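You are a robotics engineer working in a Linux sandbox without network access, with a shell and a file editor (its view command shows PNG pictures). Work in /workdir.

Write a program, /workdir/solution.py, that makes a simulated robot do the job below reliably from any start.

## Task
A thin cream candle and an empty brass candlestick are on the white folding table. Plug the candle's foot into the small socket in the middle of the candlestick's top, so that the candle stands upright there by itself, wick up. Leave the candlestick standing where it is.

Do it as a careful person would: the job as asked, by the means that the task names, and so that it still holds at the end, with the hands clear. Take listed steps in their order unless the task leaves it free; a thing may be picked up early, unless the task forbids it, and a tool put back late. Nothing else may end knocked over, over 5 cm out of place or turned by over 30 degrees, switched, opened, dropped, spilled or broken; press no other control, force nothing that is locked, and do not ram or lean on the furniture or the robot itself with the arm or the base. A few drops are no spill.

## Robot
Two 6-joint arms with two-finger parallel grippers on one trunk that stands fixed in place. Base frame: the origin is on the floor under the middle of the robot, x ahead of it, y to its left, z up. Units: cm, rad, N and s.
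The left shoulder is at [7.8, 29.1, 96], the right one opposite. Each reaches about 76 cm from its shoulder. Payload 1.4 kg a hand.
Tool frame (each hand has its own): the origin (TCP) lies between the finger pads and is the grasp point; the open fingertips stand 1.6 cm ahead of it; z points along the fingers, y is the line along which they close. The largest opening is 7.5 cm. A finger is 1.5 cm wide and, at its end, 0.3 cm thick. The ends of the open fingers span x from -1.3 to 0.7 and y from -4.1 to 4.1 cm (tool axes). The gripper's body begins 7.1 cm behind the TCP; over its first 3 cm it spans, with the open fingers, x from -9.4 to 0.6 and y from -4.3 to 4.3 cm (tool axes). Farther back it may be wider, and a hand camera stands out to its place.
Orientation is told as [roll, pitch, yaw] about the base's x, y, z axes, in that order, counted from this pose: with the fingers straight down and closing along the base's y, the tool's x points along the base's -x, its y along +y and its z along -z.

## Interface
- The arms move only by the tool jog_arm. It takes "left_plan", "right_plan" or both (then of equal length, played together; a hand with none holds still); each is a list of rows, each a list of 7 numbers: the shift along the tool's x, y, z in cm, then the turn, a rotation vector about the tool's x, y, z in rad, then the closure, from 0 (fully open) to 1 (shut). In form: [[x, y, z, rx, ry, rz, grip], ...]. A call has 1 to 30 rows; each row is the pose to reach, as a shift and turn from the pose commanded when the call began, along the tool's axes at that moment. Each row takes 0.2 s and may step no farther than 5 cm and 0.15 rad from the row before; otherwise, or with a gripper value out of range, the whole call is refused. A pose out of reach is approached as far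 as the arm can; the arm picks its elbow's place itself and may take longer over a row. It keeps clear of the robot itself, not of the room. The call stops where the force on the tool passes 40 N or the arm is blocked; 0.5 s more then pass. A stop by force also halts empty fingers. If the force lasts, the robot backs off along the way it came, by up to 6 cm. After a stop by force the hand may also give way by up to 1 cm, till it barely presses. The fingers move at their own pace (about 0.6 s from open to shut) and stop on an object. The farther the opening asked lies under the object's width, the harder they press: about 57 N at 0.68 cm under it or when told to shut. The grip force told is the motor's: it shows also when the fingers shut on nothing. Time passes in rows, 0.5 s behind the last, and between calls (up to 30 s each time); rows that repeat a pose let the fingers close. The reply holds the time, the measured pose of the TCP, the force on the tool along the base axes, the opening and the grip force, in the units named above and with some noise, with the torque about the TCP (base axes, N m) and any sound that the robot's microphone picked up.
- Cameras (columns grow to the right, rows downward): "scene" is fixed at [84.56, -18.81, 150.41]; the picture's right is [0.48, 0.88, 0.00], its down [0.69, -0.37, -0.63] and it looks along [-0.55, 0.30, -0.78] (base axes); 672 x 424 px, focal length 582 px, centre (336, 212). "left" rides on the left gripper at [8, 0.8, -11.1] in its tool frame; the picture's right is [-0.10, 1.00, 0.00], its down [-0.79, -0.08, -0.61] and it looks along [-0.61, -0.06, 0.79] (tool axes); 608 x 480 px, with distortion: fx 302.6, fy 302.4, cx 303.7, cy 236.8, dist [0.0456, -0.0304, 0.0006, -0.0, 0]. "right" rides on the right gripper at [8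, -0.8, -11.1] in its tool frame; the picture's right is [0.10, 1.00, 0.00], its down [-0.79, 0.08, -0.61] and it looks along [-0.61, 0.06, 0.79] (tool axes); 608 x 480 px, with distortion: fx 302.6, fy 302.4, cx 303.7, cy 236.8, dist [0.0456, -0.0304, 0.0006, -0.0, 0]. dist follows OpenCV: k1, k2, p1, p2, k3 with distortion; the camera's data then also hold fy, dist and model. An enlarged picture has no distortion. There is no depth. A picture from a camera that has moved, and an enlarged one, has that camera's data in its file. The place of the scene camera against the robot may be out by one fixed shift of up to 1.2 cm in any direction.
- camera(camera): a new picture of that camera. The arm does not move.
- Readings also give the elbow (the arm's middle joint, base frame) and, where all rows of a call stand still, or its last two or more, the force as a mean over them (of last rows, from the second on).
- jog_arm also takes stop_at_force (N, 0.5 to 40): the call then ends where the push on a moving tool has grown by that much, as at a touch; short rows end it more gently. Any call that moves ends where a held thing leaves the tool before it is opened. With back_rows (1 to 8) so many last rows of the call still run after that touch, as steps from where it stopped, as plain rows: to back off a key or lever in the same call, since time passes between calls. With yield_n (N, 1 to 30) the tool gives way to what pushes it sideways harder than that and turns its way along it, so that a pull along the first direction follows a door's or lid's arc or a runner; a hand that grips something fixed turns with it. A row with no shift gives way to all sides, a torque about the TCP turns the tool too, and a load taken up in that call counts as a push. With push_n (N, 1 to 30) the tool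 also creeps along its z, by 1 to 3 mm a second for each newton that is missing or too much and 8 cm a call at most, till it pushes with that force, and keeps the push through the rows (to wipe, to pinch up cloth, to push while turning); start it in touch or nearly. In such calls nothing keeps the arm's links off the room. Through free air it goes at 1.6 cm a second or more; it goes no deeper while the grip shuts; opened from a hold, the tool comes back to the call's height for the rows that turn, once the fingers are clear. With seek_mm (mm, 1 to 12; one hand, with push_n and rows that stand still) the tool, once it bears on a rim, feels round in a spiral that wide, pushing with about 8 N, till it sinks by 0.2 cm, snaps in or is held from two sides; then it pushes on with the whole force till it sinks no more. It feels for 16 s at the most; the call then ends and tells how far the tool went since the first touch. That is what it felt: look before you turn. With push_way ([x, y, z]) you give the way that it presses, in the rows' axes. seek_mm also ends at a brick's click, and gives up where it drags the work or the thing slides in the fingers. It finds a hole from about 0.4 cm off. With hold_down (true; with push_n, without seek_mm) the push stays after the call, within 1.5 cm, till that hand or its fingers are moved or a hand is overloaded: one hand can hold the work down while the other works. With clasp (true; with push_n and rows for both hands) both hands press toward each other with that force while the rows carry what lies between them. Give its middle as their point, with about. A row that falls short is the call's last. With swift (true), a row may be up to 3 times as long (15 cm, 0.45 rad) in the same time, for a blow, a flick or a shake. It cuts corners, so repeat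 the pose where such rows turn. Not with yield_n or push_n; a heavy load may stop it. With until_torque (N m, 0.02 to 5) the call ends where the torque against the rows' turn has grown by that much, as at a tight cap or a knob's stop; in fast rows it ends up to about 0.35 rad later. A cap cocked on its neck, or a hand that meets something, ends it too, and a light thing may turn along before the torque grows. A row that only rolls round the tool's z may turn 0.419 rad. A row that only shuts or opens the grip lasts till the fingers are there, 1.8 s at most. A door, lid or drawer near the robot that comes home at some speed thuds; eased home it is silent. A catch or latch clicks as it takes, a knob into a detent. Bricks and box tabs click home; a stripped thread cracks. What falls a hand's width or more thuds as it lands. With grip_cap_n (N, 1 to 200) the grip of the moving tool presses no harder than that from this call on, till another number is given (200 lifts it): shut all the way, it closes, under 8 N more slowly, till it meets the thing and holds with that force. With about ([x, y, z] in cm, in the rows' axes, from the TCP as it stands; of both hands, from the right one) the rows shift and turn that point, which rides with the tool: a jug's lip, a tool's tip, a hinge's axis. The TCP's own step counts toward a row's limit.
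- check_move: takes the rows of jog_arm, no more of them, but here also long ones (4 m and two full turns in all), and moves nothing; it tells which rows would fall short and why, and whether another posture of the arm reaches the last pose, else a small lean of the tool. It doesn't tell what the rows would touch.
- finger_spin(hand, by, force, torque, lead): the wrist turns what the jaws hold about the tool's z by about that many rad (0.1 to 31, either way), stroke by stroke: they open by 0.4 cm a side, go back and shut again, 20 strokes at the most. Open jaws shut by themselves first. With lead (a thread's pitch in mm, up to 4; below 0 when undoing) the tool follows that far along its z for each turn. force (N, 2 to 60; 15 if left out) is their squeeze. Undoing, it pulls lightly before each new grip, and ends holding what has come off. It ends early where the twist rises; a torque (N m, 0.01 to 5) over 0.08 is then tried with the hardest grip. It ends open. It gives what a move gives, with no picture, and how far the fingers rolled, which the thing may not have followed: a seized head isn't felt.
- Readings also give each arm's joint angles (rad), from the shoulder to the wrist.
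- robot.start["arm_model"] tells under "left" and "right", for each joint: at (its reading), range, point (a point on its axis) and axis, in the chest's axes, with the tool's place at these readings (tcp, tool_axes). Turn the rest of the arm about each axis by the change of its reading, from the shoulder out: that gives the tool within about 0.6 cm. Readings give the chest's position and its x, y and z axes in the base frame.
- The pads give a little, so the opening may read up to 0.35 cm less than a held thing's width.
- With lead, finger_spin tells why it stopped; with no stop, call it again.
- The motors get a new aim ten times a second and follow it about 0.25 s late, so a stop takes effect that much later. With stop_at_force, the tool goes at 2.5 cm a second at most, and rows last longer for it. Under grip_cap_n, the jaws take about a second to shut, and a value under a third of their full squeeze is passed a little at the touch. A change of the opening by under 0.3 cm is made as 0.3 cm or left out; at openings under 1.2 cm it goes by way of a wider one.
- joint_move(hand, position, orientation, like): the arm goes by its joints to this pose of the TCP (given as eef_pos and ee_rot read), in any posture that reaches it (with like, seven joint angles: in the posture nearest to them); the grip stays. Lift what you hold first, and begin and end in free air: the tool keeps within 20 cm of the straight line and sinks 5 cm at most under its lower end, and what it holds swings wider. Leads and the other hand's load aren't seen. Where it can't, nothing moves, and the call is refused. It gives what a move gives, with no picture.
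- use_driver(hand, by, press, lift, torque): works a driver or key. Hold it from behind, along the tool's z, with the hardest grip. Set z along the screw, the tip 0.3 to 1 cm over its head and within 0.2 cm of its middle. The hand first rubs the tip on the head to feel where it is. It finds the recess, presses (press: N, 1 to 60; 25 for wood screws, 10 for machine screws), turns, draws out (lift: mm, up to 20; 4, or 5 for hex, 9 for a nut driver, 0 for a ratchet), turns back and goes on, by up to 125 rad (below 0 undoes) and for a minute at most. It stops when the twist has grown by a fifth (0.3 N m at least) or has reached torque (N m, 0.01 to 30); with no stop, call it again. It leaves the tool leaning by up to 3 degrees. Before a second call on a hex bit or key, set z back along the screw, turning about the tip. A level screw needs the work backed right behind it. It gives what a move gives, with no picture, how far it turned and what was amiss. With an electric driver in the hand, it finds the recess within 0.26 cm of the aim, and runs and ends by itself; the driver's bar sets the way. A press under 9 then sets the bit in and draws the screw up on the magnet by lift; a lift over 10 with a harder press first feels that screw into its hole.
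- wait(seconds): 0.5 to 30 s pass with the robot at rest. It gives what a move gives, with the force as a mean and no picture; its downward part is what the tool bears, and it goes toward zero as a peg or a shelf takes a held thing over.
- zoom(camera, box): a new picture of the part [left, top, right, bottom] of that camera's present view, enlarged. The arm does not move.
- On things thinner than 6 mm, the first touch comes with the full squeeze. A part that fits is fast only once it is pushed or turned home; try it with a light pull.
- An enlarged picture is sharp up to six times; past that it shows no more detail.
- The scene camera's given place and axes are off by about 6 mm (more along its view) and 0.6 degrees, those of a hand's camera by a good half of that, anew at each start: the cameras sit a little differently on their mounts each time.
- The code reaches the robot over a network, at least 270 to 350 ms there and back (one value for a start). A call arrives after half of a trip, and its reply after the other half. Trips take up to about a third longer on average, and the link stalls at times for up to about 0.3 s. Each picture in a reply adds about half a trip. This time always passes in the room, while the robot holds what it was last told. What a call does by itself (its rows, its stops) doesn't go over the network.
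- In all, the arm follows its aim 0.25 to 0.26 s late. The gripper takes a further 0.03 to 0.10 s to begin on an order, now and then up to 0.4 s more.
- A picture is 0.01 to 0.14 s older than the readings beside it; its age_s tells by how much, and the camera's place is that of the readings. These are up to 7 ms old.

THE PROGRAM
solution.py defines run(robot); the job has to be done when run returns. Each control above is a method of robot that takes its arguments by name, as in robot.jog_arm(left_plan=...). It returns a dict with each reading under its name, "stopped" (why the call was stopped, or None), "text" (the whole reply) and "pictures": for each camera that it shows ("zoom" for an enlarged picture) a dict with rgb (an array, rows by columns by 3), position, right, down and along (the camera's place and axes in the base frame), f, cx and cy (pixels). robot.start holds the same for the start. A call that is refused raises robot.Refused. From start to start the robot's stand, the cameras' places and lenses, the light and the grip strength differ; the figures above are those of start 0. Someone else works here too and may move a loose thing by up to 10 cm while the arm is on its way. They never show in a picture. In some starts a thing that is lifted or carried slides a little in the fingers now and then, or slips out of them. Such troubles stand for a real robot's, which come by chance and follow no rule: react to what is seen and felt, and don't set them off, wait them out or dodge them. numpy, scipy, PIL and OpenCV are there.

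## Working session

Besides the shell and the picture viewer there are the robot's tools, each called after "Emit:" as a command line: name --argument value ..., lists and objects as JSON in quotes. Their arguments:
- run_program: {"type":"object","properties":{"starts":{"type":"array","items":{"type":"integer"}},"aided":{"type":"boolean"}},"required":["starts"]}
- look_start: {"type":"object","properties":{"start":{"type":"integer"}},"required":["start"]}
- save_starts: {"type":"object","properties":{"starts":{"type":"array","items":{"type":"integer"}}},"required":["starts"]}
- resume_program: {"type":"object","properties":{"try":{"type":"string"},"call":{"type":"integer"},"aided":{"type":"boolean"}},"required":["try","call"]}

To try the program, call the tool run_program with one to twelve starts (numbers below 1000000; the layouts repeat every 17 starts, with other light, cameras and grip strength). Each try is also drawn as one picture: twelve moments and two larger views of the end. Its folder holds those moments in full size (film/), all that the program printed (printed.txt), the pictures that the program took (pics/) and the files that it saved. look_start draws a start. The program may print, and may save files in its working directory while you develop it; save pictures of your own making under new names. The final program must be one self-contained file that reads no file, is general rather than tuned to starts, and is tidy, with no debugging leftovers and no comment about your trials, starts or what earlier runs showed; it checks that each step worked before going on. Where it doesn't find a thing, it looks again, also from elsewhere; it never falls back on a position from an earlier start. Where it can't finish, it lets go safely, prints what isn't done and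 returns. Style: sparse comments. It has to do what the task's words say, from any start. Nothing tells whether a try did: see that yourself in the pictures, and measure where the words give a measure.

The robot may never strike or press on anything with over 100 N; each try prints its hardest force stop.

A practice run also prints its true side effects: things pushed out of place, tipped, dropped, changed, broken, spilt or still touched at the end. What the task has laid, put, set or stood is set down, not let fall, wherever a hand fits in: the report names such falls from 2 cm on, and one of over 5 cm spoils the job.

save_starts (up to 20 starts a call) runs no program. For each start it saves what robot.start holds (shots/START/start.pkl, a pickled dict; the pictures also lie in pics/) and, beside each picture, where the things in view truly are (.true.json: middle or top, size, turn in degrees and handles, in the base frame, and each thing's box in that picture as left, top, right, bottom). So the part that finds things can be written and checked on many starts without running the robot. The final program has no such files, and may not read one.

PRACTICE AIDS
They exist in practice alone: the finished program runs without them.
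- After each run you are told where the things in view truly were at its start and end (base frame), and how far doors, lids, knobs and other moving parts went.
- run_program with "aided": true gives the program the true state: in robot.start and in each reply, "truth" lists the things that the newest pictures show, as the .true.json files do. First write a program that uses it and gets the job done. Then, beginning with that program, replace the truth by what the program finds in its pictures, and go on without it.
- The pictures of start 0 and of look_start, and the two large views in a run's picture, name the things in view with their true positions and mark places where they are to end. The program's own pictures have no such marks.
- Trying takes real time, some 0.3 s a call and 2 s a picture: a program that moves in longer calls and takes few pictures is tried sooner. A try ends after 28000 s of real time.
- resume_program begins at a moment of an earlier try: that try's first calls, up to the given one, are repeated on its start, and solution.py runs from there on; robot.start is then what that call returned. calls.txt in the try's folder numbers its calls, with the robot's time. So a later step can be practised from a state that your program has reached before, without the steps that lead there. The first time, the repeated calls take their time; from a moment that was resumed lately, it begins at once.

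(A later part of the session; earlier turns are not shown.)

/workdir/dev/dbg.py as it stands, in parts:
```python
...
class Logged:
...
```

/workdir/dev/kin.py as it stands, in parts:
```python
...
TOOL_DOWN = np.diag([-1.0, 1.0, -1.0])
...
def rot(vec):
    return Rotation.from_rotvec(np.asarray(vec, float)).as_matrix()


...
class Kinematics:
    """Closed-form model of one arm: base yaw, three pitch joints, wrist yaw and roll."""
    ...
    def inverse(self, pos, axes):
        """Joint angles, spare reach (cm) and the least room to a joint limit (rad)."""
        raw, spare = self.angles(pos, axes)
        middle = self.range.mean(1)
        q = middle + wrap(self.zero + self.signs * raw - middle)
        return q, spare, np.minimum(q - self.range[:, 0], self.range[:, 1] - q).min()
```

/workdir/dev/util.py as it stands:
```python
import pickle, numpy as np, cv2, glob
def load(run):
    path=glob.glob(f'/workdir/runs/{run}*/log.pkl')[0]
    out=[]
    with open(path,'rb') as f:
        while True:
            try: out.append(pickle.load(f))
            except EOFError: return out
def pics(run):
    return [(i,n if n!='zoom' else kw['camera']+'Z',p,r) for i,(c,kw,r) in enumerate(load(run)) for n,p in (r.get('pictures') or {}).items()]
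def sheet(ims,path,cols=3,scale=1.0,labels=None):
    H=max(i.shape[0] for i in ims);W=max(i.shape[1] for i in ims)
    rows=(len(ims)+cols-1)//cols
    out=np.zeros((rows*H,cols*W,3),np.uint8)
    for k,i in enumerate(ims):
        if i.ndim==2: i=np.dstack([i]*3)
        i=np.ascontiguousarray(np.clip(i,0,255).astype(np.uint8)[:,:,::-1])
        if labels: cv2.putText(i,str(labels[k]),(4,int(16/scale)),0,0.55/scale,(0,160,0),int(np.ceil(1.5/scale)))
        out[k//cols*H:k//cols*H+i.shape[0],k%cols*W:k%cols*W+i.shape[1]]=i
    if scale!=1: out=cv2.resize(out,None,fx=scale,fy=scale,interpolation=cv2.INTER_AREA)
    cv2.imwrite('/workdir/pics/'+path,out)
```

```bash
        """The candle against the candlestick in a resting camera, or None where it can't be told."""
        rim, up = self.seen_rim[camera]
        view = self.look(camera, rim + UP * 1.0, 13 if camera == "scene" else 19)
        stick = fit_stick(view, rim, up, 1.0, 0.035, (1.0,), 0.03)
        show(stick, STICK, "side")
        if stick.share() < 0.4 or stick.tint() < 0.5:
            return None
        self.seen_rim[camera] = stick.origin, stick.axis
        askew = turn_onto(UP, stick.axis)
        candle = fit_candle(view, [(stick.origin + askew @ offset, askew @ axis)], reach, 0.12, (0.95, 1.0, 1.05))
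        show(candle, CANDLE, "side")
        return relate(candle, stick) if shows_foot(candle) else None

    def measure(self, arm, offset, axis, reach):
        """The candle's foot against the middle of the rim and its axis, as all cameras that show it have them."""
        view = self.look(arm.name, arm.candle()[0] + UP * 1.5, 11)
        before = arm.candle()
        candle = self.check_hold(arm, view)
        offset, axis = offset + candle.origin - before[0], unit(axis + candle.axis - before[1])
        sightings = list(filter(None, (self.sighting(camera, offset, axis, reach) for camera in list(self.seen_rim))))
        if sightings:
            offset, axis = fuse(sightings)[:2]
        if offset[2] < 2.0 and shows_foot(candle):
            askew = turn_onto(axis, candle.axis)
            stick = fit_stick(view, candle.origin - askew @ offset, askew @ UP, reach, 0.05, (0.93, 1.0, 1.07), 0.04)
            show(stick, STICK, "own")
            if stick.share(low=-2.1) > 0.6 and stick.tint(low=-2.1) > 0.5:
                sightings.append(relate(candle, stick))
        for s in sightings:
            trace("   sighting", s[0], np.degrees(s[1][:2]), s[2], s[3])
        if not sightings:
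            raise Setback("can't see the candle over the socket")
        result = fuse(sightings)
        if result[2] > 3.5 and len(sightings) == 3:
            result = min((fuse(pair) for pair in itertools.combinations(sightings, 2)), key=lambda r: r[2])
        trace("measure", result[0], np.degrees(result[1][:2]), result[2:])
        return result

    def check_plug_hold(self, arm):
        foot, axis = arm.held
        if not (3.1 < -foot @ axis < 7.5 and axis[0] < -0.8 and np.isfinite(self.socket_strain(arm, arm.held, 0.5))):
            raise BadHold("this hold doesn't serve for the socket")

    def approach(self, arm):
        """Carries the candle, upright, to a little above the socket."""
        for _ in range(3):
            self.check_plug_hold(arm)
            self.watch_from_aside(arm)
            self.check_plug_hold(arm)
            heading = heading_to(arm, self.rim)
            self.travel(arm, *upright_pose(arm.held, self.rim + UP * 3.2 - 6 * level_way(heading), heading))
            self.check_hold(arm)
            self.check_plug_hold(arm)
            if not any(self.stick_moved(camera) for camera in (self.other(arm).name, "scene")):
                arm.settle(*upright_pose(arm.held, self.rim + UP * 3.2, heading), 0.4)
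                return
        raise Setback("the candlestick doesn't stay in its place")

    def plug_pose(self, arm, foot, up):
        axes = turn_onto(arm.axes @ arm.held[1], up) @ arm.axes
        pos = foot - axes @ arm.held[0]
        if arm.kin.inverse(pos, axes)[1] < 0.3:
            self.short_arms.add(arm.name)
            raise BadHold(f"the {arm.name} arm doesn't reach the socket")
        return pos, axes

    def plug(self, arm):
        self.plug_tries += 1
        self.approach(arm)
        # The rim and the vertical as they lie in the carrying arm's own readings.
        rim, up, reach = self.rim, UP, 3.0
        for _ in range(14):
            foot, read_axis = arm.candle()
            offset, axis, misfit, doubt = self.measure(arm, foot - rim, turn_onto(up, UP) @ read_axis, reach)
            self.check_plug_hold(arm)
            foot, read_axis = arm.candle()
            rim, up, reach = foot - offset, turn_onto(axis, UP) @ read_axis, 1.0
            aside, tilt = np.linalg.norm(offset[:2]), np.arccos(axis[2])
            height = 1.3 if offset[2] > 2 or aside > 0.5 or tilt > 4 * DEG else 0.6
            if offset[2] < 1.0 and aside < 0.1 and tilt < 2 * DEG and misfit < 4 and doubt < 0.12:
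                if self.push_home(arm, rim, up):
                    return
                height = 1.3
                arm.glide(*self.plug_pose(arm, rim + UP * height, up), stride=0.5)
            arm.settle(*self.plug_pose(arm, rim + UP * height, up), 0.08, stride=0.6)
        raise Setback("can't line the candle up with the socket")

    def push_home(self, arm, rim, up):
        """Lowers the candle until the socket's floor stops it; false where it stops short of that."""
        depth = rim[2] - arm.candle()[0][2]
        for goal in (0.6, 1.4, 2.1, 2.6, 3.0, 3.4):
            before = depth
            arm.glide(*self.plug_pose(arm, rim - UP * min(goal, depth + 1.5), up), stride=0.3)
            depth = rim[2] - arm.candle()[0][2]
            trace("push", goal, arm.candle()[0] - rim, arm.aim - arm.q)
            if goal - depth > 0.3 and depth - before < 0.25:
                break
        peek(self)
        seated = self.is_seated([arm.name, *self.seen_rim])
        return depth > SOCKET_DEPTH - 0.6 if seated is None else seated and depth > 1.0

    def is_seated(self, cameras):
        """Whether the candle stands at the bottom of the socket; None if none of the cameras tells."""
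        depths = []
        for camera in dict.fromkeys(cameras):
            rim, up = self.seen_rim.get(camera, (self.rim, UP))
            stick = fit_stick(self.look(camera, rim + UP * 1.0, 20), rim, up, 3.0, 0.1, (0.86, 0.93, 1.0, 1.07, 1.15))
            show(stick, STICK, "seat")
            if stick.share() > 0.4 and stick.tint() > 0.5:
                depths.append(depth_in_socket(stick))
        depths = [d for d in depths if d is not None]
        trace("seated", depths)
        return np.median(depths) > SOCKET_DEPTH - 0.6 if depths else None

    def let_go(self, arm):
        arm.held, self.plugged = None, True
        arm.set_width(4.5)
        arm.back_off(UP * 0.5 - unit(arm.axes[:, 2] * (1, 1, 0)) * 9)
        peek(self)

    # The whole job

    def attempt(self):
        """One round from whatever state things are in; true once the candle is seen standing in the socket."""
        arm = self.carrier()
        if arm:
            self.find_stick()
            self.check_hold(arm)
        else:
            candle = self.survey()
            if candle is None:
                return True
            arm, final = self.choose_grasp(*candle)
            self.pick(arm, *candle, final)
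            if not final:
                self.lay_down(arm)
                return False
        self.plug(arm)
        self.let_go(arm)
        return bool(self.is_seated([arm.name, *self.seen_rim]))

    def withdraw(self):
        """Takes the hands, and the candle if one holds it, straight out of where they work."""
        for arm in self.arms.values():
            near_socket = self.rim is not None and np.linalg.norm(arm.pos - self.rim - UP * 5) < 8
            if arm.held is not None:
                rise = self.rim[2] + 3 - arm.candle()[0][2]
                if near_socket and rise > 0:
                    arm.back_off(UP * rise)
                if near_socket:
                    arm.back_off(unit((arm.kin.base - arm.pos) * (1, 1, 0)) * 7)
            else:
                if near_socket or arm.pos[2] < TABLE_Z + 6:
                    arm.set_width(4.0)
                    arm.back_off(-arm.axes[:, 2] * 8)
                self.park(arm)

    def recover(self, lay_down):
        for _ in range(3):
            try:
                self.withdraw()
                if lay_down and self.carrier():
                    self.lay_down(self.carrier())
                return
            except (Setback, self.robot.Refused) as trouble:
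                print("While clearing up:", trouble)


def run(robot):
    robot = Logged(robot)
    job = Job(robot)
    trouble = "the candle isn't seen standing in the socket"
    for _ in range(12):
        try:
            if job.attempt():
                job.recover(lay_down=False)
                print("Done: the candle stands in the candlestick.")
                peek(job)
                return
            job.recover(lay_down=False)
        except (Setback, robot.Refused) as setback:
            trouble = setback
            print("Trying again:", setback)
            trace("SETBACK", setback)
            job.recover(lay_down=isinstance(setback, BadHold) or job.plug_tries >= 3)
        except DeadEnd as dead_end:
            trouble = dead_end
            break
    job.recover(lay_down=True)
    print("Not done, the candle isn't plugged into the candlestick:", trouble)
EOF
cat > build.sh <<'EOF'
#!/bin/bash
# build.sh [extra.py] -> debug build ; build.sh final -> clean build
cd /workdir/dev
( echo "import itertools"; echo; echo "import cv2"; cat kin.py; echo; echo; grep -v '^import cv2\|^from kin\|^from dbg0' see.py | sed '1{/^$/d}'; echo; echo; grep -v '^import itertools\|^from see' act.py | sed '1{/^$/d}' ) > body.py
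if [ "$1" = final ]; then python3 strip.py body.py > ../solution.py
else ( cat body.py; echo; echo; cat dbg.py; [ -n "$1" ] && cat $1 ) > ../solution.py; fi
cp ../solution.py sol.py; python3 -c "import sol"
EOF
python3 - <<'EOF'
s=open('/workdir/dev/dbg.py').read()
s=s.replace("    if profile is CANDLE:","    if profile is not STICK:")
s=s.replace("""e{fit.share(high=1, part='end'):.1f}""","""top{fit.share(low=6.5):.2f} e{fit.share(high=1, part='end'):.1f}""")
open('/workdir/dev/dbg.py','w').write(s)
EOF
./build.sh; python3 -m pyflakes sol.py 2>/dev/null | head
```

```text
(no output)
```

Emit:
run_program --starts '[1,2,3,15]' --aided true

```text
start 1: the program ran to its end; ended at 141 s after 103 calls; force stops 0; side effects: none; picture: runs/008_start1/film.png
truly, at the start (base frame, cm): wax candle middle [60.0, -5.8, 77.0], turned 0.0 degrees; brass candlestick middle [67.0, 8.0, 83.3], turned 0.0 degrees
truly, at the end (base frame, cm): wax candle middle [67.0, 8.0, 93.3], turned 97.0 degrees; brass candlestick middle [67.0, 8.0, 83.3], turned 0.0 degrees
Done: the candle stands in the candlestick.

start 2: the program ran to its end; ended at 171 s after 123 calls; force stops 0; side effects: none; picture: runs/008_start2/film.png
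truly, at the start (base frame, cm): wax candle middle [65.0, -5.8, 77.0], turned 0.0 degrees; brass candlestick middle [72.0, 8.0, 83.3], turned 0.0 degrees
truly, at the end (base frame, cm): wax candle middle [72.0, 8.0, 93.3], turned 65.0 degrees; brass candlestick middle [72.0, 8.0, 83.3], turned 0.0 degrees
Done: the candle stands in the candlestick.

start 3: the program ran to its end; ended at 763 s after 555 calls; force stops 0; side effects: none; picture: runs/008_start3/film.png
truly, at the start (base frame, cm): wax candle middle [60.0, -0.8, 77.0], turned 0.0 degrees; brass candlestick middle [67.0, 13.0, 83.3], turned 0.0 degrees
truly, at the end (base frame, cm): wax candle middle [67.0, 13.0, 93.3], turned 115.0 degrees; brass candlestick middle [67.0, 13.0, 83.3], turned -1.0 degrees
Trying again: can't line the candle up with the socket
Trying again: can't line the candle up with the socket
Trying again: can't line the candle up with the socket
Trying again: can't see the candle in the fingers
Trying again: can't see the candle in the fingers
Trying again: can't see the candle in the fingers
Done: the candle stands in the candlestick.

start 15: the program ran to its end; ended at 312 s after 250 calls; force stops 0; side effects: none; picture: runs/008_start15/film.png
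truly, at the start (base frame, cm): wax candle middle [60.0, -0.8, 77.0], turned 0.0 degrees; brass candlestick middle [67.0, 13.0, 83.3], turned 0.0 degrees
truly, at the end (base frame, cm): wax candle middle [67.0, 13.0, 93.3], turned 70.0 degrees; brass candlestick middle [67.0, 13.0, 83.3], turned -1.0 degrees
Trying again: can't line the candle up with the socket
Done: the candle stands in the candlestick.
```

```bash
cd /workdir/runs; grep -v "fit \|travel\|held" 008_start3/trace.txt | cut -c1-170 | head -90
```

```text
[3 0.0] survey [67.81 12.92 90.7 ] ([60.8  3.7 77. ] [ 0. -1. -0.] True)
[3 0.0] grasp True right 30.16
[7 7.8] hover 24.79 (4.30 0.12 0.28 1) [59.93  3.18 76.55] [ 0.   -1.   -0.02]
[11 14.9] pick 2.60 [59.98  3.43 76.87] [ 0.01 -1.   -0.03] [-0.14 -0.52  4.02]
[13 17.2] pick 0.70 [60.13  3.3  76.87] [ 0.01 -1.   -0.03] [-0.19 -0.06  2.25]
[17 25.8] marks ((0.06 0.06) (False True))
[28 43.5]    sighting [-1.75  1.34  3.11] [-0.98 -2.34] [-0.5   0.57 -0.65] 65.86
[28 43.5]    sighting [-1.06  0.56  3.81] [-3.84  0.2 ] [ 0.75 -0.63 -0.19] 30.52
[28 43.5] measure [-1.19  0.68  3.85] [-1.97 -1.3 ] (0.55 0.15)
[34 50.6]    sighting [-0.89  0.9  -0.5 ] [0.04 0.7 ] [-0.5   0.57 -0.66] 65.80
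[34 50.6]    sighting [-0.11  0.02  0.31] [0.99 0.13] [ 0.75 -0.63 -0.19] 30.40
[34 50.6]    sighting [-0.    0.28  0.4 ] [0.29 1.84] [0.78 0.62 0.09] 13.28
[34 50.6] measure [-0.22  0.11  0.37] [-0.4   1.27] (0.85 0.03)
[40 56.9]    sighting [-0.48  0.62 -0.31] [-0.13 -0.43] [-0.49  0.57 -0.66] 65.82
[40 56.9]    sighting [ 0.24 -0.19  0.49] [ 1.08 -1.42] [ 0.75 -0.63 -0.2 ] 30.53
[40 56.9]    sighting [0.37 0.06 0.52] [0.42 0.34] [0.77 0.64 0.1 ] 13.12
[40 56.9] measure [ 0.15 -0.11  0.5 ] [-0.27 -0.26] (0.78 0.03)
[44 60.4]    sighting [-0.51  0.65 -0.36] [ 0.08 -0.59] [-0.49  0.57 -0.66] 65.78
[44 60.4]    sighting [ 0.29 -0.24  0.49] [ 1.22 -1.44] [ 0.75 -0.63 -0.2 ] 30.49
[44 60.4]    sighting [0.38 0.03 0.52] [0.48 0.31] [0.76 0.64 0.1 ] 13.12
[44 60.4] measure [ 0.17 -0.14  0.51] [-0.18 -0.27] (0.93 0.03)
[50 66.7]    sighting [-0.7   0.89 -0.26] [ 0.28 -0.51] [-0.5   0.57 -0.66] 65.77
[50 66.7]    sighting [0.07 0.01 0.59] [ 1.46 -1.44] [ 0.75 -0.63 -0.21] 30.51
[50 66.7]    sighting [0.2  0.28 0.62] [0.51 0.5 ] [0.78 0.62 0.08] 13.11
[50 66.7] measure [-0.02  0.1   0.61] [-0.13 -0.06] (0.78 0.03)
[54 70.1]    sighting [-0.69  0.87 -0.28] [ 0.08 -0.34] [-0.49  0.57 -0.66] 65.76
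[54 70.1]    sighting [0.21 0.25 0.61] [0.61 0.61] [0.78 0.62 0.08] 13.12
[54 70.1] measure [0.   0.08 0.6 ] [-0.18 -0.03] (0.84 0.06)
[55 74.1] push 0.60 [-0.03  0.06  0.4 ] [-0.    0.01  0.01 -0.02 -0.01 -0.  ]
[56 74.1]    truth (((67.00 13.00 95.90) 0 (91.10 100.70)) ((67.00 13.00 83.30) 0 (76.00 90.70)))
[57 74.1]    top right [ 0.01 -0.02  9.79] (0.08 0.06)
[58 74.1]    top scene [-0.   -0.    9.79] (0.75 0.35)
[59 74.1]    top left [0.   0.   9.86] (0.65 0.66)
[59 74.1] seated (-0.29 -0.29 -0.36)
[66 82.7]    sighting [-0.73  0.91  0.29] [ 1.01 -1.12] [-0.49  0.57 -0.66] 65.78
[66 82.7]    sighting [ 0.17 -0.09  1.21] [ 1.12 -1.02] [ 0.75 -0.63 -0.21] 30.55
[66 82.7]    sighting [0.21 0.23 1.21] [ 0.08 -0.01] [0.77 0.63 0.05] 13.08
[66 82.7] measure [0.01 0.06 1.23] [ 0.05 -0.07] (0.98 0.04)
[72 89.2]    sighting [-0.77  1.    0.18] [ 0.56 -1.06] [-0.49  0.57 -0.66] 65.76
[72 89.2]    sighting [ 0.19 -0.05  1.1 ] [ 0.76 -1.04] [ 0.75 -0.63 -0.21] 30.50
[72 89.2]    sighting [0.19 0.29 1.15] [0.37 0.43] [0.77 0.63 0.06] 13.05
[72 89.2] measure [-0.01  0.13  1.15] [-0.27 -0.13] (0.84 0.04)
[78 95.5]    sighting [-0.62  0.69 -0.64] [0.04 0.25] [-0.49  0.56 -0.66] 65.76
[78 95.5]    sighting [0.29 0.03 0.3 ] [0.96 0.89] [0.76 0.64 0.1 ] 13.22
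[78 95.5] measure [ 0.1  -0.13  0.28] [0.12 0.19] (0.85 0.06)
[84 101.9]    sighting [-0.5   0.73 -0.61] [ 0.07 -0.25] [-0.49  0.56 -0.66] 65.77
[84 101.9]    sighting [ 0.74 -0.51  0.24] [ 1.02 -1.01] [ 0.75 -0.63 -0.22] 30.40
[84 101.9]    sighting [0.43 0.13 0.29] [-0.44 -0.26] [0.76 0.64 0.11] 13.09
[84 101.9] measure [ 0.22 -0.06  0.31] [-0.13 -0.03] (2.26 0.03)
[90 108.2]    sighting [-0.79  0.85 -0.59] [ 0.14 -0.08] [-0.49  0.56 -0.66] 65.75
[90 108.2]    sighting [0.1  0.23 0.3 ] [0.82 0.48] [0.77 0.63 0.1 ] 13.25
[90 108.2] measure [-0.11  0.07  0.28] [ 0.15 -0.07] (0.92 0.06)
[96 114.5]    sighting [-0.73  0.8  -0.11] [-0.23 -0.35] [-0.49  0.56 -0.66] 65.76
[96 114.5]    sighting [ 0.18 -0.18  0.76] [ 1.77 -1.89] [ 0.74 -0.63 -0.22] 30.46
[96 114.5]    sighting [0.18 0.17 0.81] [0.46 0.89] [0.77 0.64 0.08] 13.16
[96 114.5] measure [-0.03  0.    0.8 ] [-0.52  0.04] (0.79 0.03)
[97 118.9] push 0.60 [-0.05  0.18  0.2 ] [-0.    0.01 -0.   -0.01 -0.    0.  ]
[98 121.2] push 1.40 [ 0.08  0.28 -0.1 ] [-0.    0.03 -0.01  0.01  0.    0.  ]
[99 123.5] push 2.10 [ 0.41  0.47 -0.09] [-0.    0.03  0.01  0.04  0.   -0.01]
[100 123.5]    truth (((67.30 13.30 95.50) 3 (90.60 100.30)) ((67.00 13.00 83.30) 0 (76.00 90.70)))
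[101 123.5]    top right [ 0.01 -0.01  8.87] (0.10 0.05)
[103 123.5]    top left [0.13 0.15 9.38] (0.66 0.49)
[103 123.5] seated (0.63 0.12)
[110 133.4]    sighting [-0.93  0.78 -0.05] [0.63 0.23] [-0.49  0.57 -0.66] 65.75
[110 133.4]    sighting [ 0.11 -0.37  1.05] [ 2.29 -1.19] [ 0.75 -0.63 -0.22] 30.54
[110 133.4]    sighting [ 0.11 -0.05  1.05] [0.82 0.37] [0.74 0.67 0.05] 13.35
[110 133.4] measure [-0.07 -0.21  1.07] [0.66 0.19] (1.01 0.04)
[116 139.8]    sighting [-0.59  0.71 -0.52] [-0.69  0.28] [-0.49  0.56 -0.66] 65.76
[116 139.8]    sighting [0.36 0.   0.48] [0.52 0.6 ] [0.73 0.68 0.1 ] 13.18
[116 139.8] measure [ 0.17 -0.16  0.46] [-0.3  -0.15] (0.90 0.06)
[119 146.2] SETBACK can't line the candle up with the socket
[135 166.4]    sighting [-1.68  1.38  3.04] [-0.23 -2.82] [-0.5   0.57 -0.65] 65.88
[135 166.4]    sighting [-0.97  0.6   3.72] [-4.06  0.62] [ 0.75 -0.63 -0.2 ] 30.46
[135 166.4] measure [-1.13  0.73  3.76] [-1.62 -1.32] (0.53 0.14)
[141 173.5]    sighting [-0.53  0.6   0.11] [0.02 0.1 ] [-0.5   0.57 -0.65] 65.79
[141 173.5]    sighting [ 0.26 -0.29  0.93] [ 0.83 -0.42] [ 0.75 -0.63 -0.21] 30.45
[141 173.5]    sighting [ 0.38 -0.01  1.  ] [-0.59  0.84] [0.76 0.64 0.07] 13.12
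[141 173.5] measure [ 0.15 -0.19  0.98] [-0.6   0.79] (0.78 0.03)
[146 178.4]    sighting [-0.63  0.76 -0.4 ] [ 0.29 -0.43] [-0.49  0.57 -0.66] 65.74
[146 178.4]    sighting [0.29 0.11 0.51] [0.58 0.57] [0.77 0.63 0.09] 13.15
[146 178.4] measure [ 0.08 -0.05  0.5 ] [-0.09  0.01] (0.96 0.06)
[147 182.5] push 0.60 [ 0.07  0.04 -0.06] [ 0.    0.02  0.01 -0.01  0.    0.  ]
[148 184.8] push 1.40 [ 0.22  0.42 -0.07] [0.   0.02 0.01 0.   0.   0.  ]
[149 184.8]    truth (((67.30 13.10 95.50) 2 (90.70 100.30)) ((67.00 13.10 83.30) 0 (76.00 90.70)))
[151 184.8]    top scene [0.06 0.05 9.25] (0.76 0.44)
[152 184.8]    top left [0.05 0.06 9.42] (0.64 0.56)
[152 184.8] seated (0.25 0.08)
[159 194.6]    sighting [-0.69  0.83  0.62] [ 0.46 -1.21] [-0.49  0.57 -0.66] 65.76
[159 194.6]    sighting [ 0.19 -0.15  1.5 ] [ 0.42 -0.99] [ 0.75 -0.63 -0.21] 30.43
[159 194.6]    sighting [0.26 0.15 1.53] [-0.22 -0.39] [0.78 0.63 0.04] 13.06
```

```bash
cd /workdir/runs; for s in 1 2; do echo == $s; grep "measure\|push\|seated\|top \|truth\|marks\|hover\|survey\|moved" 008_start$s/trace.txt | grep -v "fit " | cut -c1-170; done
```

```text
== 1
[8 7.9] survey [66.57 10.65 90.7 ] ([58.87  0.06 77.  ] [ 0.01 -1.   -0.  ] True)
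[13 16.7] hover 13.49 (4.30 0.12 0.28 1) [59.61 -0.26 77.22] [ 0.06 -1.   -0.  ]
[24 36.9] marks ((0.09 0.03) (False True))
[39 58.3] measure [ 0.67 -0.18  1.72] [ 4.58 -1.29] (0.72 0.04)
[45 65.4] measure [-0.12  0.29  1.56] [-0.23 -0.32] (0.54 0.04)
[51 72.4] measure [-0.07  0.35  0.84] [-0.4  -0.44] (0.63 0.04)
[57 79.1] measure [-0.08  0.1   0.51] [ 0.27 -0.13] (0.71 0.05)
[63 85.7] measure [ 0.09 -0.09  0.65] [ 0.18 -0.1 ] (0.69 0.03)
[69 92.3] measure [ 0.09 -0.12  0.6 ] [ 0.13 -0.07] (0.86 0.03)
[75 99.0] measure [0.07 0.19 1.01] [-0.43 -0.18] (0.71 0.04)
[81 105.6] measure [-0.2 -0.   0.3] [0.4  0.61] (0.75 0.05)
[85 109.4] measure [0.02 0.08 0.82] [-0.24  0.13] (0.93 0.03)
[86 113.9] push 0.60 [-0.03 -0.05 -0.1 ] [-0.    0.02 -0.   -0.01  0.    0.01]
[87 116.2] push 1.40 [-0.    0.04 -1.85] [-0.    0.01 -0.   -0.01  0.    0.01]
[88 117.7] push 2.10 [ 0.    0.03 -2.31] [-0.    0.01  0.01 -0.01  0.   -0.  ]
[89 119.1] push 2.60 [ 0.1   0.03 -2.32] [-0.    0.02  0.01 -0.    0.   -0.  ]
[90 121.0] push 3.00 [ 0.17  0.11 -2.32] [-0.    0.02  0.    0.02  0.   -0.  ]
[91 121.0]    truth (((67.10 8.10 93.30) 1 (88.60 98.10)) ((67.10 8.10 83.40) 1 (76.00 90.80)))
[92 121.0]    top right [ 0.03 -0.05  7.52] (0.08 0.03)
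[93 121.0]    top scene [-0.21 -0.2   7.93] (0.69 0.03)
[94 121.0]    top left [-0.19 -0.2   7.36] (0.46 0.08)
[94 121.0] seated (1.98 1.57 2.14)
[97 129.0]    truth (((67.00 8.00 93.30) 0 (88.50 98.00)) ((67.00 8.00 83.30) 0 (76.00 90.70)))
[98 129.0]    top right [ 0.01 -0.01  7.46] (0.27 0.01)
[99 129.0]    top scene [-0.01 -0.01  7.21] (0.69 0.03)
[100 129.0]    top left [-0.   -0.    7.34] (0.49 0.08)
[100 129.0] seated (2.04 2.29 2.16)
[103 140.0]    truth (((67.00 8.00 93.30) 0 (88.50 98.00)) ((67.00 8.00 83.30) 0 (76.00 90.70)))
== 2
[3 0.0] survey [71.51  8.24 90.7 ] ([64.63 -1.04 77.  ] [ 0. -1.  0.] True)
[7 8.6] hover 34.32 (4.30 0.12 0.42 1) [65.86 -0.97 76.83] [-0.07 -1.   -0.  ]
[21 32.6] marks ((0.10 0.04) (False True))
[32 50.7] measure [ 0.03 -0.77  3.29] [-1.29  3.98] (0.34 0.14)
[38 57.9] measure [-0.21 -0.15  0.23] [0.84 0.72] (3.35 0.03)
[43 63.1] measure [ 0.06 -0.04  0.58] [-0.13 -0.07] (0.50 0.05)
[44 67.6] push 0.60 [0.16 0.02 0.05] [ 0.    0.01  0.02 -0.03  0.   -0.  ]
[45 69.9] push 1.40 [ 0.35  0.18 -0.16] [ 0.    0.02  0.01  0.02 -0.   -0.  ]
[46 69.9]    truth (((72.10 8.00 95.50) 2 (90.60 100.30)) ((72.00 8.00 83.30) 0 (76.00 90.70)))
[48 69.9]    top scene [-0.07 -0.03  9.35] (0.71 0.43)
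[49 69.9]    top left [-0.19 -0.2  10.11] (0.64 0.32)
[49 69.9] seated (0.15 -0.61)
[56 79.9] measure [-0.06  0.05  1.36] [-0.06  0.32] (0.66 0.04)
[62 87.2] measure [-0.19  0.01  0.53] [0.24 0.  ] (0.62 0.03)
[68 93.7] measure [-0.01  0.04  0.35] [0.02 0.45] (1.68 0.05)
[69 97.9] push 0.60 [ 0.22  0.08 -0.25] [-0.    0.01  0.01 -0.   -0.    0.  ]
[70 100.0] push 1.40 [ 0.28  0.27 -0.25] [ 0.    0.02  0.01  0.02  0.   -0.01]
[71 100.0]    truth (((72.10 8.20 95.50) 2 (90.70 100.30)) ((72.00 8.00 83.30) 0 (76.00 90.70)))
[73 100.0]    top scene [-0.03 -0.01  9.46] (0.71 0.76)
[74 100.0]    top left [-0.11 -0.12 10.16] (0.64 0.21)
[74 100.0] seated (0.04 -0.66)
[81 110.0] measure [-0.05  0.11  1.53] [-0.48 -0.34] (0.54 0.04)
[87 117.2] measure [ 0.08 -0.01  0.95] [-0.4  -0.08] (0.50 0.04)
[88 121.8] push 0.60 [ 0.17  0.12 -0.15] [-0.    0.01  0.02 -0.02  0.    0.01]
[89 124.0] push 1.40 [ 0.41  0.14 -0.22] [ 0.    0.02  0.02  0.01  0.   -0.  ]
[90 124.0]    truth (((72.20 8.10 95.50) 2 (90.70 100.30)) ((72.00 8.00 83.30) 0 (76.00 90.70)))
[91 124.0]    top right [ 0.05 -0.07  9.32] (0.08 0.04)
[92 124.0]    top scene [0.02 0.01 9.36] (0.71 0.40)
[93 124.0]    top left [0.  0.  9.4] (0.66 0.53)
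[93 124.0] seated (0.18 0.14 0.10)
[100 134.3] measure [-0.08 -0.03  1.59] [-0.06 -0.24] (0.69 0.04)
[106 141.1] measure [-0.01 -0.06  0.69] [-0.16  0.27] (0.74 0.03)
[107 145.7] push 0.60 [ 0.   -0.01 -0.84] [ 0.    0.01  0.01 -0.02  0.    0.  ]
[108 147.3] push 1.40 [ 0.04  0.01 -1.61] [ 0.    0.01  0.   -0.01  0.    0.  ]
[109 149.0] push 2.10 [ 0.13  0.02 -2.26] [ 0.    0.01  0.02 -0.02  0.    0.  ]
[110 150.7] push 2.60 [ 0.19  0.1  -2.2 ] [ 0.   -0.01  0.02 -0.    0.01  0.  ]
[111 150.7]    truth (((72.00 8.00 93.30) 1 (88.50 98.10)) ((72.00 8.00 83.40) 0 (76.00 90.80)))
[112 150.7]    top right [ 0.01 -0.01  7.4 ] (0.08 0.01)
[113 150.7]    top scene [-0.14 -0.07  7.23] (0.69 0.02)
[114 150.7] seated (2.10 2.27)
[117 158.8]    truth (((72.00 8.00 93.30) 0 (88.50 98.00)) ((72.00 8.00 83.30) 0 (76.00 90.70)))
[118 158.8]    top right [ 0.   -0.01  7.25] (0.55 0.01)
[119 158.8]    top scene [0.03 0.01 7.21] (0.72 0.06)
[120 158.8]    top left [0.03 0.03 7.31] (0.65 0.11)
[120 158.8] seated (2.25 2.29 2.19)
[123 170.3]    truth (((72.00 8.00 93.30) 0 (88.50 98.00)) ((72.00 8.00 83.30) 0 (76.00 90.70)))
```

```bash
cd /workdir/dev; cat lag.py; python3 lag.py 008_start3 right 28 100 | cut -c1-200
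```

```text
from util import *
from kin import *
import sys
np.set_printoptions(precision=0,suppress=True,linewidth=200)
def pose(r,h):
    return np.array(r[h+'_eef_pos']), Rotation.from_euler('xyz',r[h+'_ee_rot']).as_matrix()@TOOL_DOWN
L=load(sys.argv[1]); h=sys.argv[2]; st=L[0][2]
K=Kinematics(st['arm_model'][h],np.array(st['chest position']))
p,R=pose(st,h); q0=K.inverse(p,R)[0]; qc0=q0
for i,(n,kw,r) in enumerate(L):
    if n=='jog_arm' and h+'_plan' in kw:
        row=np.array(kw[h+'_plan'][-1]); p,R=p+R@row[:3],R@rot(row[3:6])
        qc=K.inverse(p,R)[0]; q=np.array(r[h+'_joint angles'])[[0,1,3,4,5,6]]
        f=lambda v:' '.join(f'{x*1000:5.0f}' for x in v)
        if int(sys.argv[3])<=i<=int(sys.argv[4]): print(f'{i:3d} dcmd',f(qc-qc0),'| dq',f(q-q0),'| lag',f(q-qc))
        q0,qc0=q,qc
 29 dcmd   -25    94  -120    68   -26    -7 | dq   -21   105  -143    84   -26    -5 | lag     3    -6    -4    12     3     8
 30 dcmd    -1   -22    22   -19    12    10 | dq    -2    -4     5    -7     7     5 | lag     1    12   -22    23    -2     3
 31 dcmd    -0    -4    15   -11   -12   -10 | dq     0    -5    39   -23    -7    -9 | lag     2    11     2    11     3     4
 35 dcmd    -8    23    -6   -15   -16    25 | dq    -7     9   -18     6    -9    16 | lag     3    -3   -10    32    10    -5
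 36 dcmd    -2   -22    14    -7    -1     4 | dq    -1    -2    -3    -4    -3     5 | lag     4    17   -27    34     9    -4
 37 dcmd     1    -4    12    -4    12    -0 | dq    -2    -5    24   -19     3     2 | lag     1    16   -15    19    -0    -2
 41 dcmd     7     0   -13    17     7    -1 | dq     3     0    -2     0     4     0 | lag    -3    16    -4     2    -3    -1
 45 dcmd     4    -7    -6    13     4    -7 | dq     4     0     0    14     0    -2 | lag    -3    22     2     3    -7     4
 46 dcmd     2    22    -9   -14     3    10 | dq     3     0    -1   -12    10     2 | lag    -2     0    10     5    -0    -4
 47 dcmd    -6     1    -6    14   -12   -10 | dq    -5     0    -6     8   -10    -4 | lag    -1    -0    10    -1     2     2
 51 dcmd    -3    -1    -1     5    -5     0 | dq     0     2     0     0    -2     0 | lag     2     2    10    -6     4     2
 55 dcmd    -1     8    42   -47    -2     1 | dq     0    -2    14   -15     2     0 | lag     4    -8   -17    27     8     1
 60 dcmd    -1   -24   -53    61    -1     1 | dq    -2     9   -56    61    -2     2 | lag     3    25   -20    27     7     2
 61 dcmd    -0    -8    16   -15     0     0 | dq     0    -9    27   -28     0     0 | lag     3    24    -9    13     7     2
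 62 dcmd     1     0   -14    14    12     0 | dq     0     2    -4     3     3     0 | lag     2    25     1     2    -2     2
 63 dcmd     1    -3    -5     7   -12     0 | dq     0     0   -10    11    -8     0 | lag     2    28    -4     6     2     1
 67 dcmd    -1    -0    32   -34    -0    -5 | dq     0    -6    26   -23     0    -2 | lag     2    22    -9    17     3     4
 68 dcmd    -0    22    -1    -3    -1    -0 | dq     0     2     2    -7     0     0 | lag     3     2    -6    14     3     4
 69 dcmd    -1     5   -13    14    -8     0 | dq    -1     4   -16    14    -7     0 | lag     3     1    -9    14     5     4
 73 dcmd    -3     3    14   -11    -9     0 | dq    -4    -4    17   -16   -11     0 | lag     2    -6    -6     9     2     4
 74 dcmd     6    10   -14    14    12     0 | dq     4     2     0     4     9     0 | lag    -0   -14     8    -1    -1     4
 75 dcmd    -6     8   -11     3     2     1 | dq    -2     9    -8     5     3     0 | lag     4   -14    11     1     1     3
 79 dcmd     8   -28    17    -0     5    10 | dq     2    -6     8     4     2     2 | lag    -2     8     2     5    -3    -5
 80 dcmd    -6    22   -14   -13    -0    -0 | dq    -4    16   -38    12     4     5 | lag    -0     2   -22    30     2     0
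 81 dcmd     6   -22    29   -18   -12   -10 | dq     5   -10    33   -26    -6    -5 | lag    -1    14   -18    22     7     5
 85 dcmd     5   -12    11     9    11    11 | dq     4    -4    12    -4     2     2 | lag    -2    22   -17     9    -2    -5
 86 dcmd    -1    -4   -14     3     0   -10 | dq     0    -2     7    -3     4     0 | lag    -1    24     4     3     2     5
 87 dcmd    -5    -1   -13    10   -12    -2 | dq    -4    -3    -3     3    -6     0 | lag     0    23    14    -4     8     7
 91 dcmd    -4     1   -13    11    -4    -3 | dq    -1     2   -26    21   -10    -2 | lag     3    24     1     6     2     8
 92 dcmd     0     0    14   -14    12    -2 | dq     0     0    -6     9     9     0 | lag     3    23   -19    29    -1    10
 93 dcmd     0    -0    19   -21    -1    -3 | dq     0   -13    41   -37     0    -5 | lag     2    11     3    13    -0     8
 97 dcmd    -2    28    26   -38   -12    12 | dq    -2     6    24   -40   -11     1 | lag     2   -11     1    11     1    -3
 98 dcmd    -3    22    14   -21   -12     1 | dq    -4     7    14   -37   -14     2 | lag     2   -26     2    -5    -2    -2
 99 dcmd    -3    22   -14    24   -14   -12 | dq    -3    19   -28    -3   -14    -3 | lag     2   -29   -12   -32    -2     7
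```

```bash
cd /workdir/dev; cat > lag2.py <<'EOF'
from util import *
from kin import *
import sys
def pose(r,h):
    return np.array(r[h+'_eef_pos']), Rotation.from_euler('xyz',r[h+'_ee_rot']).as_matrix()@TOOL_DOWN
L=load(sys.argv[1]); h=sys.argv[2]; st=L[0][2]
K=Kinematics(st['arm_model'][h],np.array(st['chest position']))
p,R=pose(st,h)
def cam(pic): return np.array(pic['position']), Rotation.from_matrix(np.array([pic['right'],pic['down'],pic['along']]).T).as_matrix()
c,A=cam(st['pictures'][h]); m=(R.T@(c-p),R.T@A)
f=lambda v:' '.join(f'{x*1000:5.0f}' for x in v)
g=lambda v:' '.join(f'{x:6.2f}' for x in v)
ref=None
for i,(n,kw,r) in enumerate(L):
    on=int(sys.argv[3])<=i<=int(sys.argv[4])
    if n=='jog_arm' and h+'_plan' in kw:
        for row in np.array(kw[h+'_plan']):
            pp,RR=p+R@row[:3],R@rot(row[3:6])
            qc=K.inverse(pp,RR)[0]
            if on:
                if ref is None: ref=qc;pref=pp
                print(f'{i:3d}   row',f(qc-ref),' ',g(pp-pref))
        p,R=pp,RR
        if on:
            print(f'{i:3d} READ ',f(np.array(r[h+'_joint angles'])[[0,1,3,4,5,6]]-ref),' ',g(pose(r,h)[0]-pref),' ik',f(K.inverse(*pose(r,h))[0]-ref), r['t'], r[h+'_force'])
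    elif on and kw.get('camera')==h and ref is not None:
        c,A=cam(list(r['pictures'].values())[0]); RR=A@m[1].T; pp=c-RR@m[0]
        print(f'{i:3d} PIC  ',f(K.inverse(pp,RR)[0]-ref),' ',g(pp-pref))
EOF
python3 lag2.py 008_start3 right 85 97 | cut -c1-200
```

```text
 85   row     0     0     0     0     0     0     0.00   0.00   0.00
 85   row     3    -6     5     2    10    11    -0.12   0.06   0.15
 85   row     4    -9     7     3    11    11    -0.17   0.07   0.22
 85 READ      2    13   -10    13     9     6    -0.03  -0.03  -0.79  ik     2    12    -8    13     9     6 105.3 [6.0, 3.2, -1.9]
 86   row     4   -10    -4     4    11    11    -0.07   0.12   0.80
 86   row     3   -12    -6     5    11    10    -0.05   0.10   1.03
 86   row     3   -13    -7     6    11     1    -0.01   0.06   1.15
 86 READ      2    11    -3    10    13     6    -0.04  -0.06  -0.80  ik     2     8     1     6    14     6 106.8 [5.0, 3.0, -0.7]
 87   row     3   -14   -10     9     2     1    -0.07   0.16   1.27
 87   row    -2   -14   -17    14    -0    -0     0.11  -0.08   1.50
 87   row    -2   -14   -20    16    -1    -1     0.13  -0.08   1.62
 87 READ     -2     8    -6    13     7     6     0.05  -0.18  -0.50  ik    -1     6    -4    12     7     5 108.2 [1.5, 1.2, -2.6]
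 88 PIC      -2     8    -6    10     7     5     0.10  -0.20  -0.55
 91   row    -3   -14   -23    19    -2    -1     0.15  -0.10   1.70
 91   row    -5   -14   -30    25    -2    -3     0.28  -0.27   1.86
 91   row    -6   -14   -33    28    -5    -3     0.28  -0.24   1.94
 91 READ     -3    10   -32    34    -3     4     0.14  -0.16   0.02  ik    -4     9   -29    32    -2     5 111.7 [-5.0, -3.6, -2.6]
 92   row    -6   -13   -27    21     1    -4     0.33  -0.34   1.76
 92   row    -6   -13   -22    16     5    -5     0.37  -0.38   1.64
 92   row    -6   -13   -19    14     7    -6     0.38  -0.41   1.57
 92 READ     -3    10   -38    43     6     4     0.22  -0.27   0.17  ik    -4    10   -38    42     6     5 113.0 [-3.3, -2.2, -1.8]
 93   row    -6   -13   -15     8     7    -6     0.38  -0.40   1.47
 93   row    -5   -14    -5    -2     6    -8     0.37  -0.40   1.27
 93   row    -5   -14    -1    -7     6    -8     0.36  -0.40   1.17
 93 READ     -3    -3     3     6     6    -1     0.15  -0.35  -0.09  ik    -3    -2     3     6     7    -1 114.5 [5.5, 5.5, -1.2]
 94 PIC      -4    -2     4     1     6    -2     0.18  -0.35  -0.10
 97   row    -5    -3     0   -23     6    -8     0.47  -0.33   0.75
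 97   row    -6    -0    16   -27     6    -1     0.34  -0.39  -0.13
 97   row    -6     3    18   -31     5     0     0.35  -0.39  -0.39
 97   row    -6     7    20   -35    -5     1     0.27  -0.26  -0.65
 97   row    -7    10    23   -40    -5     2     0.30  -0.30  -0.91
 97   row    -7    13    24   -43    -6     3     0.31  -0.30  -1.11
 97   row    -7    14    25   -45    -6     3     0.31  -0.30  -1.22
 97 READ     -5     3    27   -34    -5     0     0.14  -0.20  -0.72  ik    -4     3    27   -35    -4     0 118.9 [-10.8, -7.9, 1.2]
```

```bash
cd /workdir/dev; cat > x1.py <<'EOF'

def run(robot):
    robot = Logged(robot)
    def jog(shift, n=1):
        r = robot.jog_arm(right_plan=[[*shift, 0, 0, 0, 1]] * n)
        return r
    jog((-3, 0, 0), 3)
    for _ in range(3):
        jog((0, 0, 0), 3)
    for axis, step, n in ((0, 0.15, 14), (2, -0.1, 12), (1, 0.1, 8)):
        for sign in (1, -1):
            for _ in range(n):
                jog([sign * step * (k == axis) for k in range(3)])
EOF
./build.sh x1.py; sed -n 20,30p ../runs/008_start3/calls.txt
```

```text
20 36.9 s jog_arm
21 39.1 s jog_arm
22 39.4 s camera
23 40.0 s zoom
24 40.8 s zoom
25 43.5 s jog_arm
26 43.8 s zoom
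27 44.4 s zoom
28 45.1 s zoom
29 47.7 s jog_arm
30 49.1 s jog_arm
```

Emit:
resume_program --try "008_start3" --call 27

```text
start 3: the program ran to its end; ended at 119 s after 72 calls; force stops 0; side effects: candle is still touched; picture: runs/009_start3/film.png
truly, at the start (base frame, cm): wax candle middle [60.0, -0.8, 77.0], turned 0.0 degrees; brass candlestick middle [67.0, 13.0, 83.3], turned 0.0 degrees
truly, at the end (base frame, cm): wax candle middle [65.7, 14.5, 102.1], turned 92.0 degrees; brass candlestick middle [67.0, 13.0, 83.3], turned 0.0 degrees
```

```bash
cd /workdir/dev; python3 lag2.py 009_start3 right 0 100 | awk '/row/{r=$0} /READ/{split(r,a," "); printf "%s cmd %4d %4d %4d %4d %4d %4d (%5.2f %5.2f %5.2f) | q %4d %4d %4d %4d %4d %4d (%5.2f %5.2f %5.2f)\n",$1,a[3],a[4],a[5],a[6],a[7],a[8],a[9],a[10],a[11],$3,$4,$5,$6,$7,$8,$9,$10,$11}'
```

```text
Traceback (most recent call last):
  File "/workdir/dev/lag2.py", line 10, in <module>
    c,A=cam(st['pictures'][h]); m=(R.T@(c-p),R.T@A)
            ~~~~~~~~~~~~~~^^^
KeyError: 'right'
```

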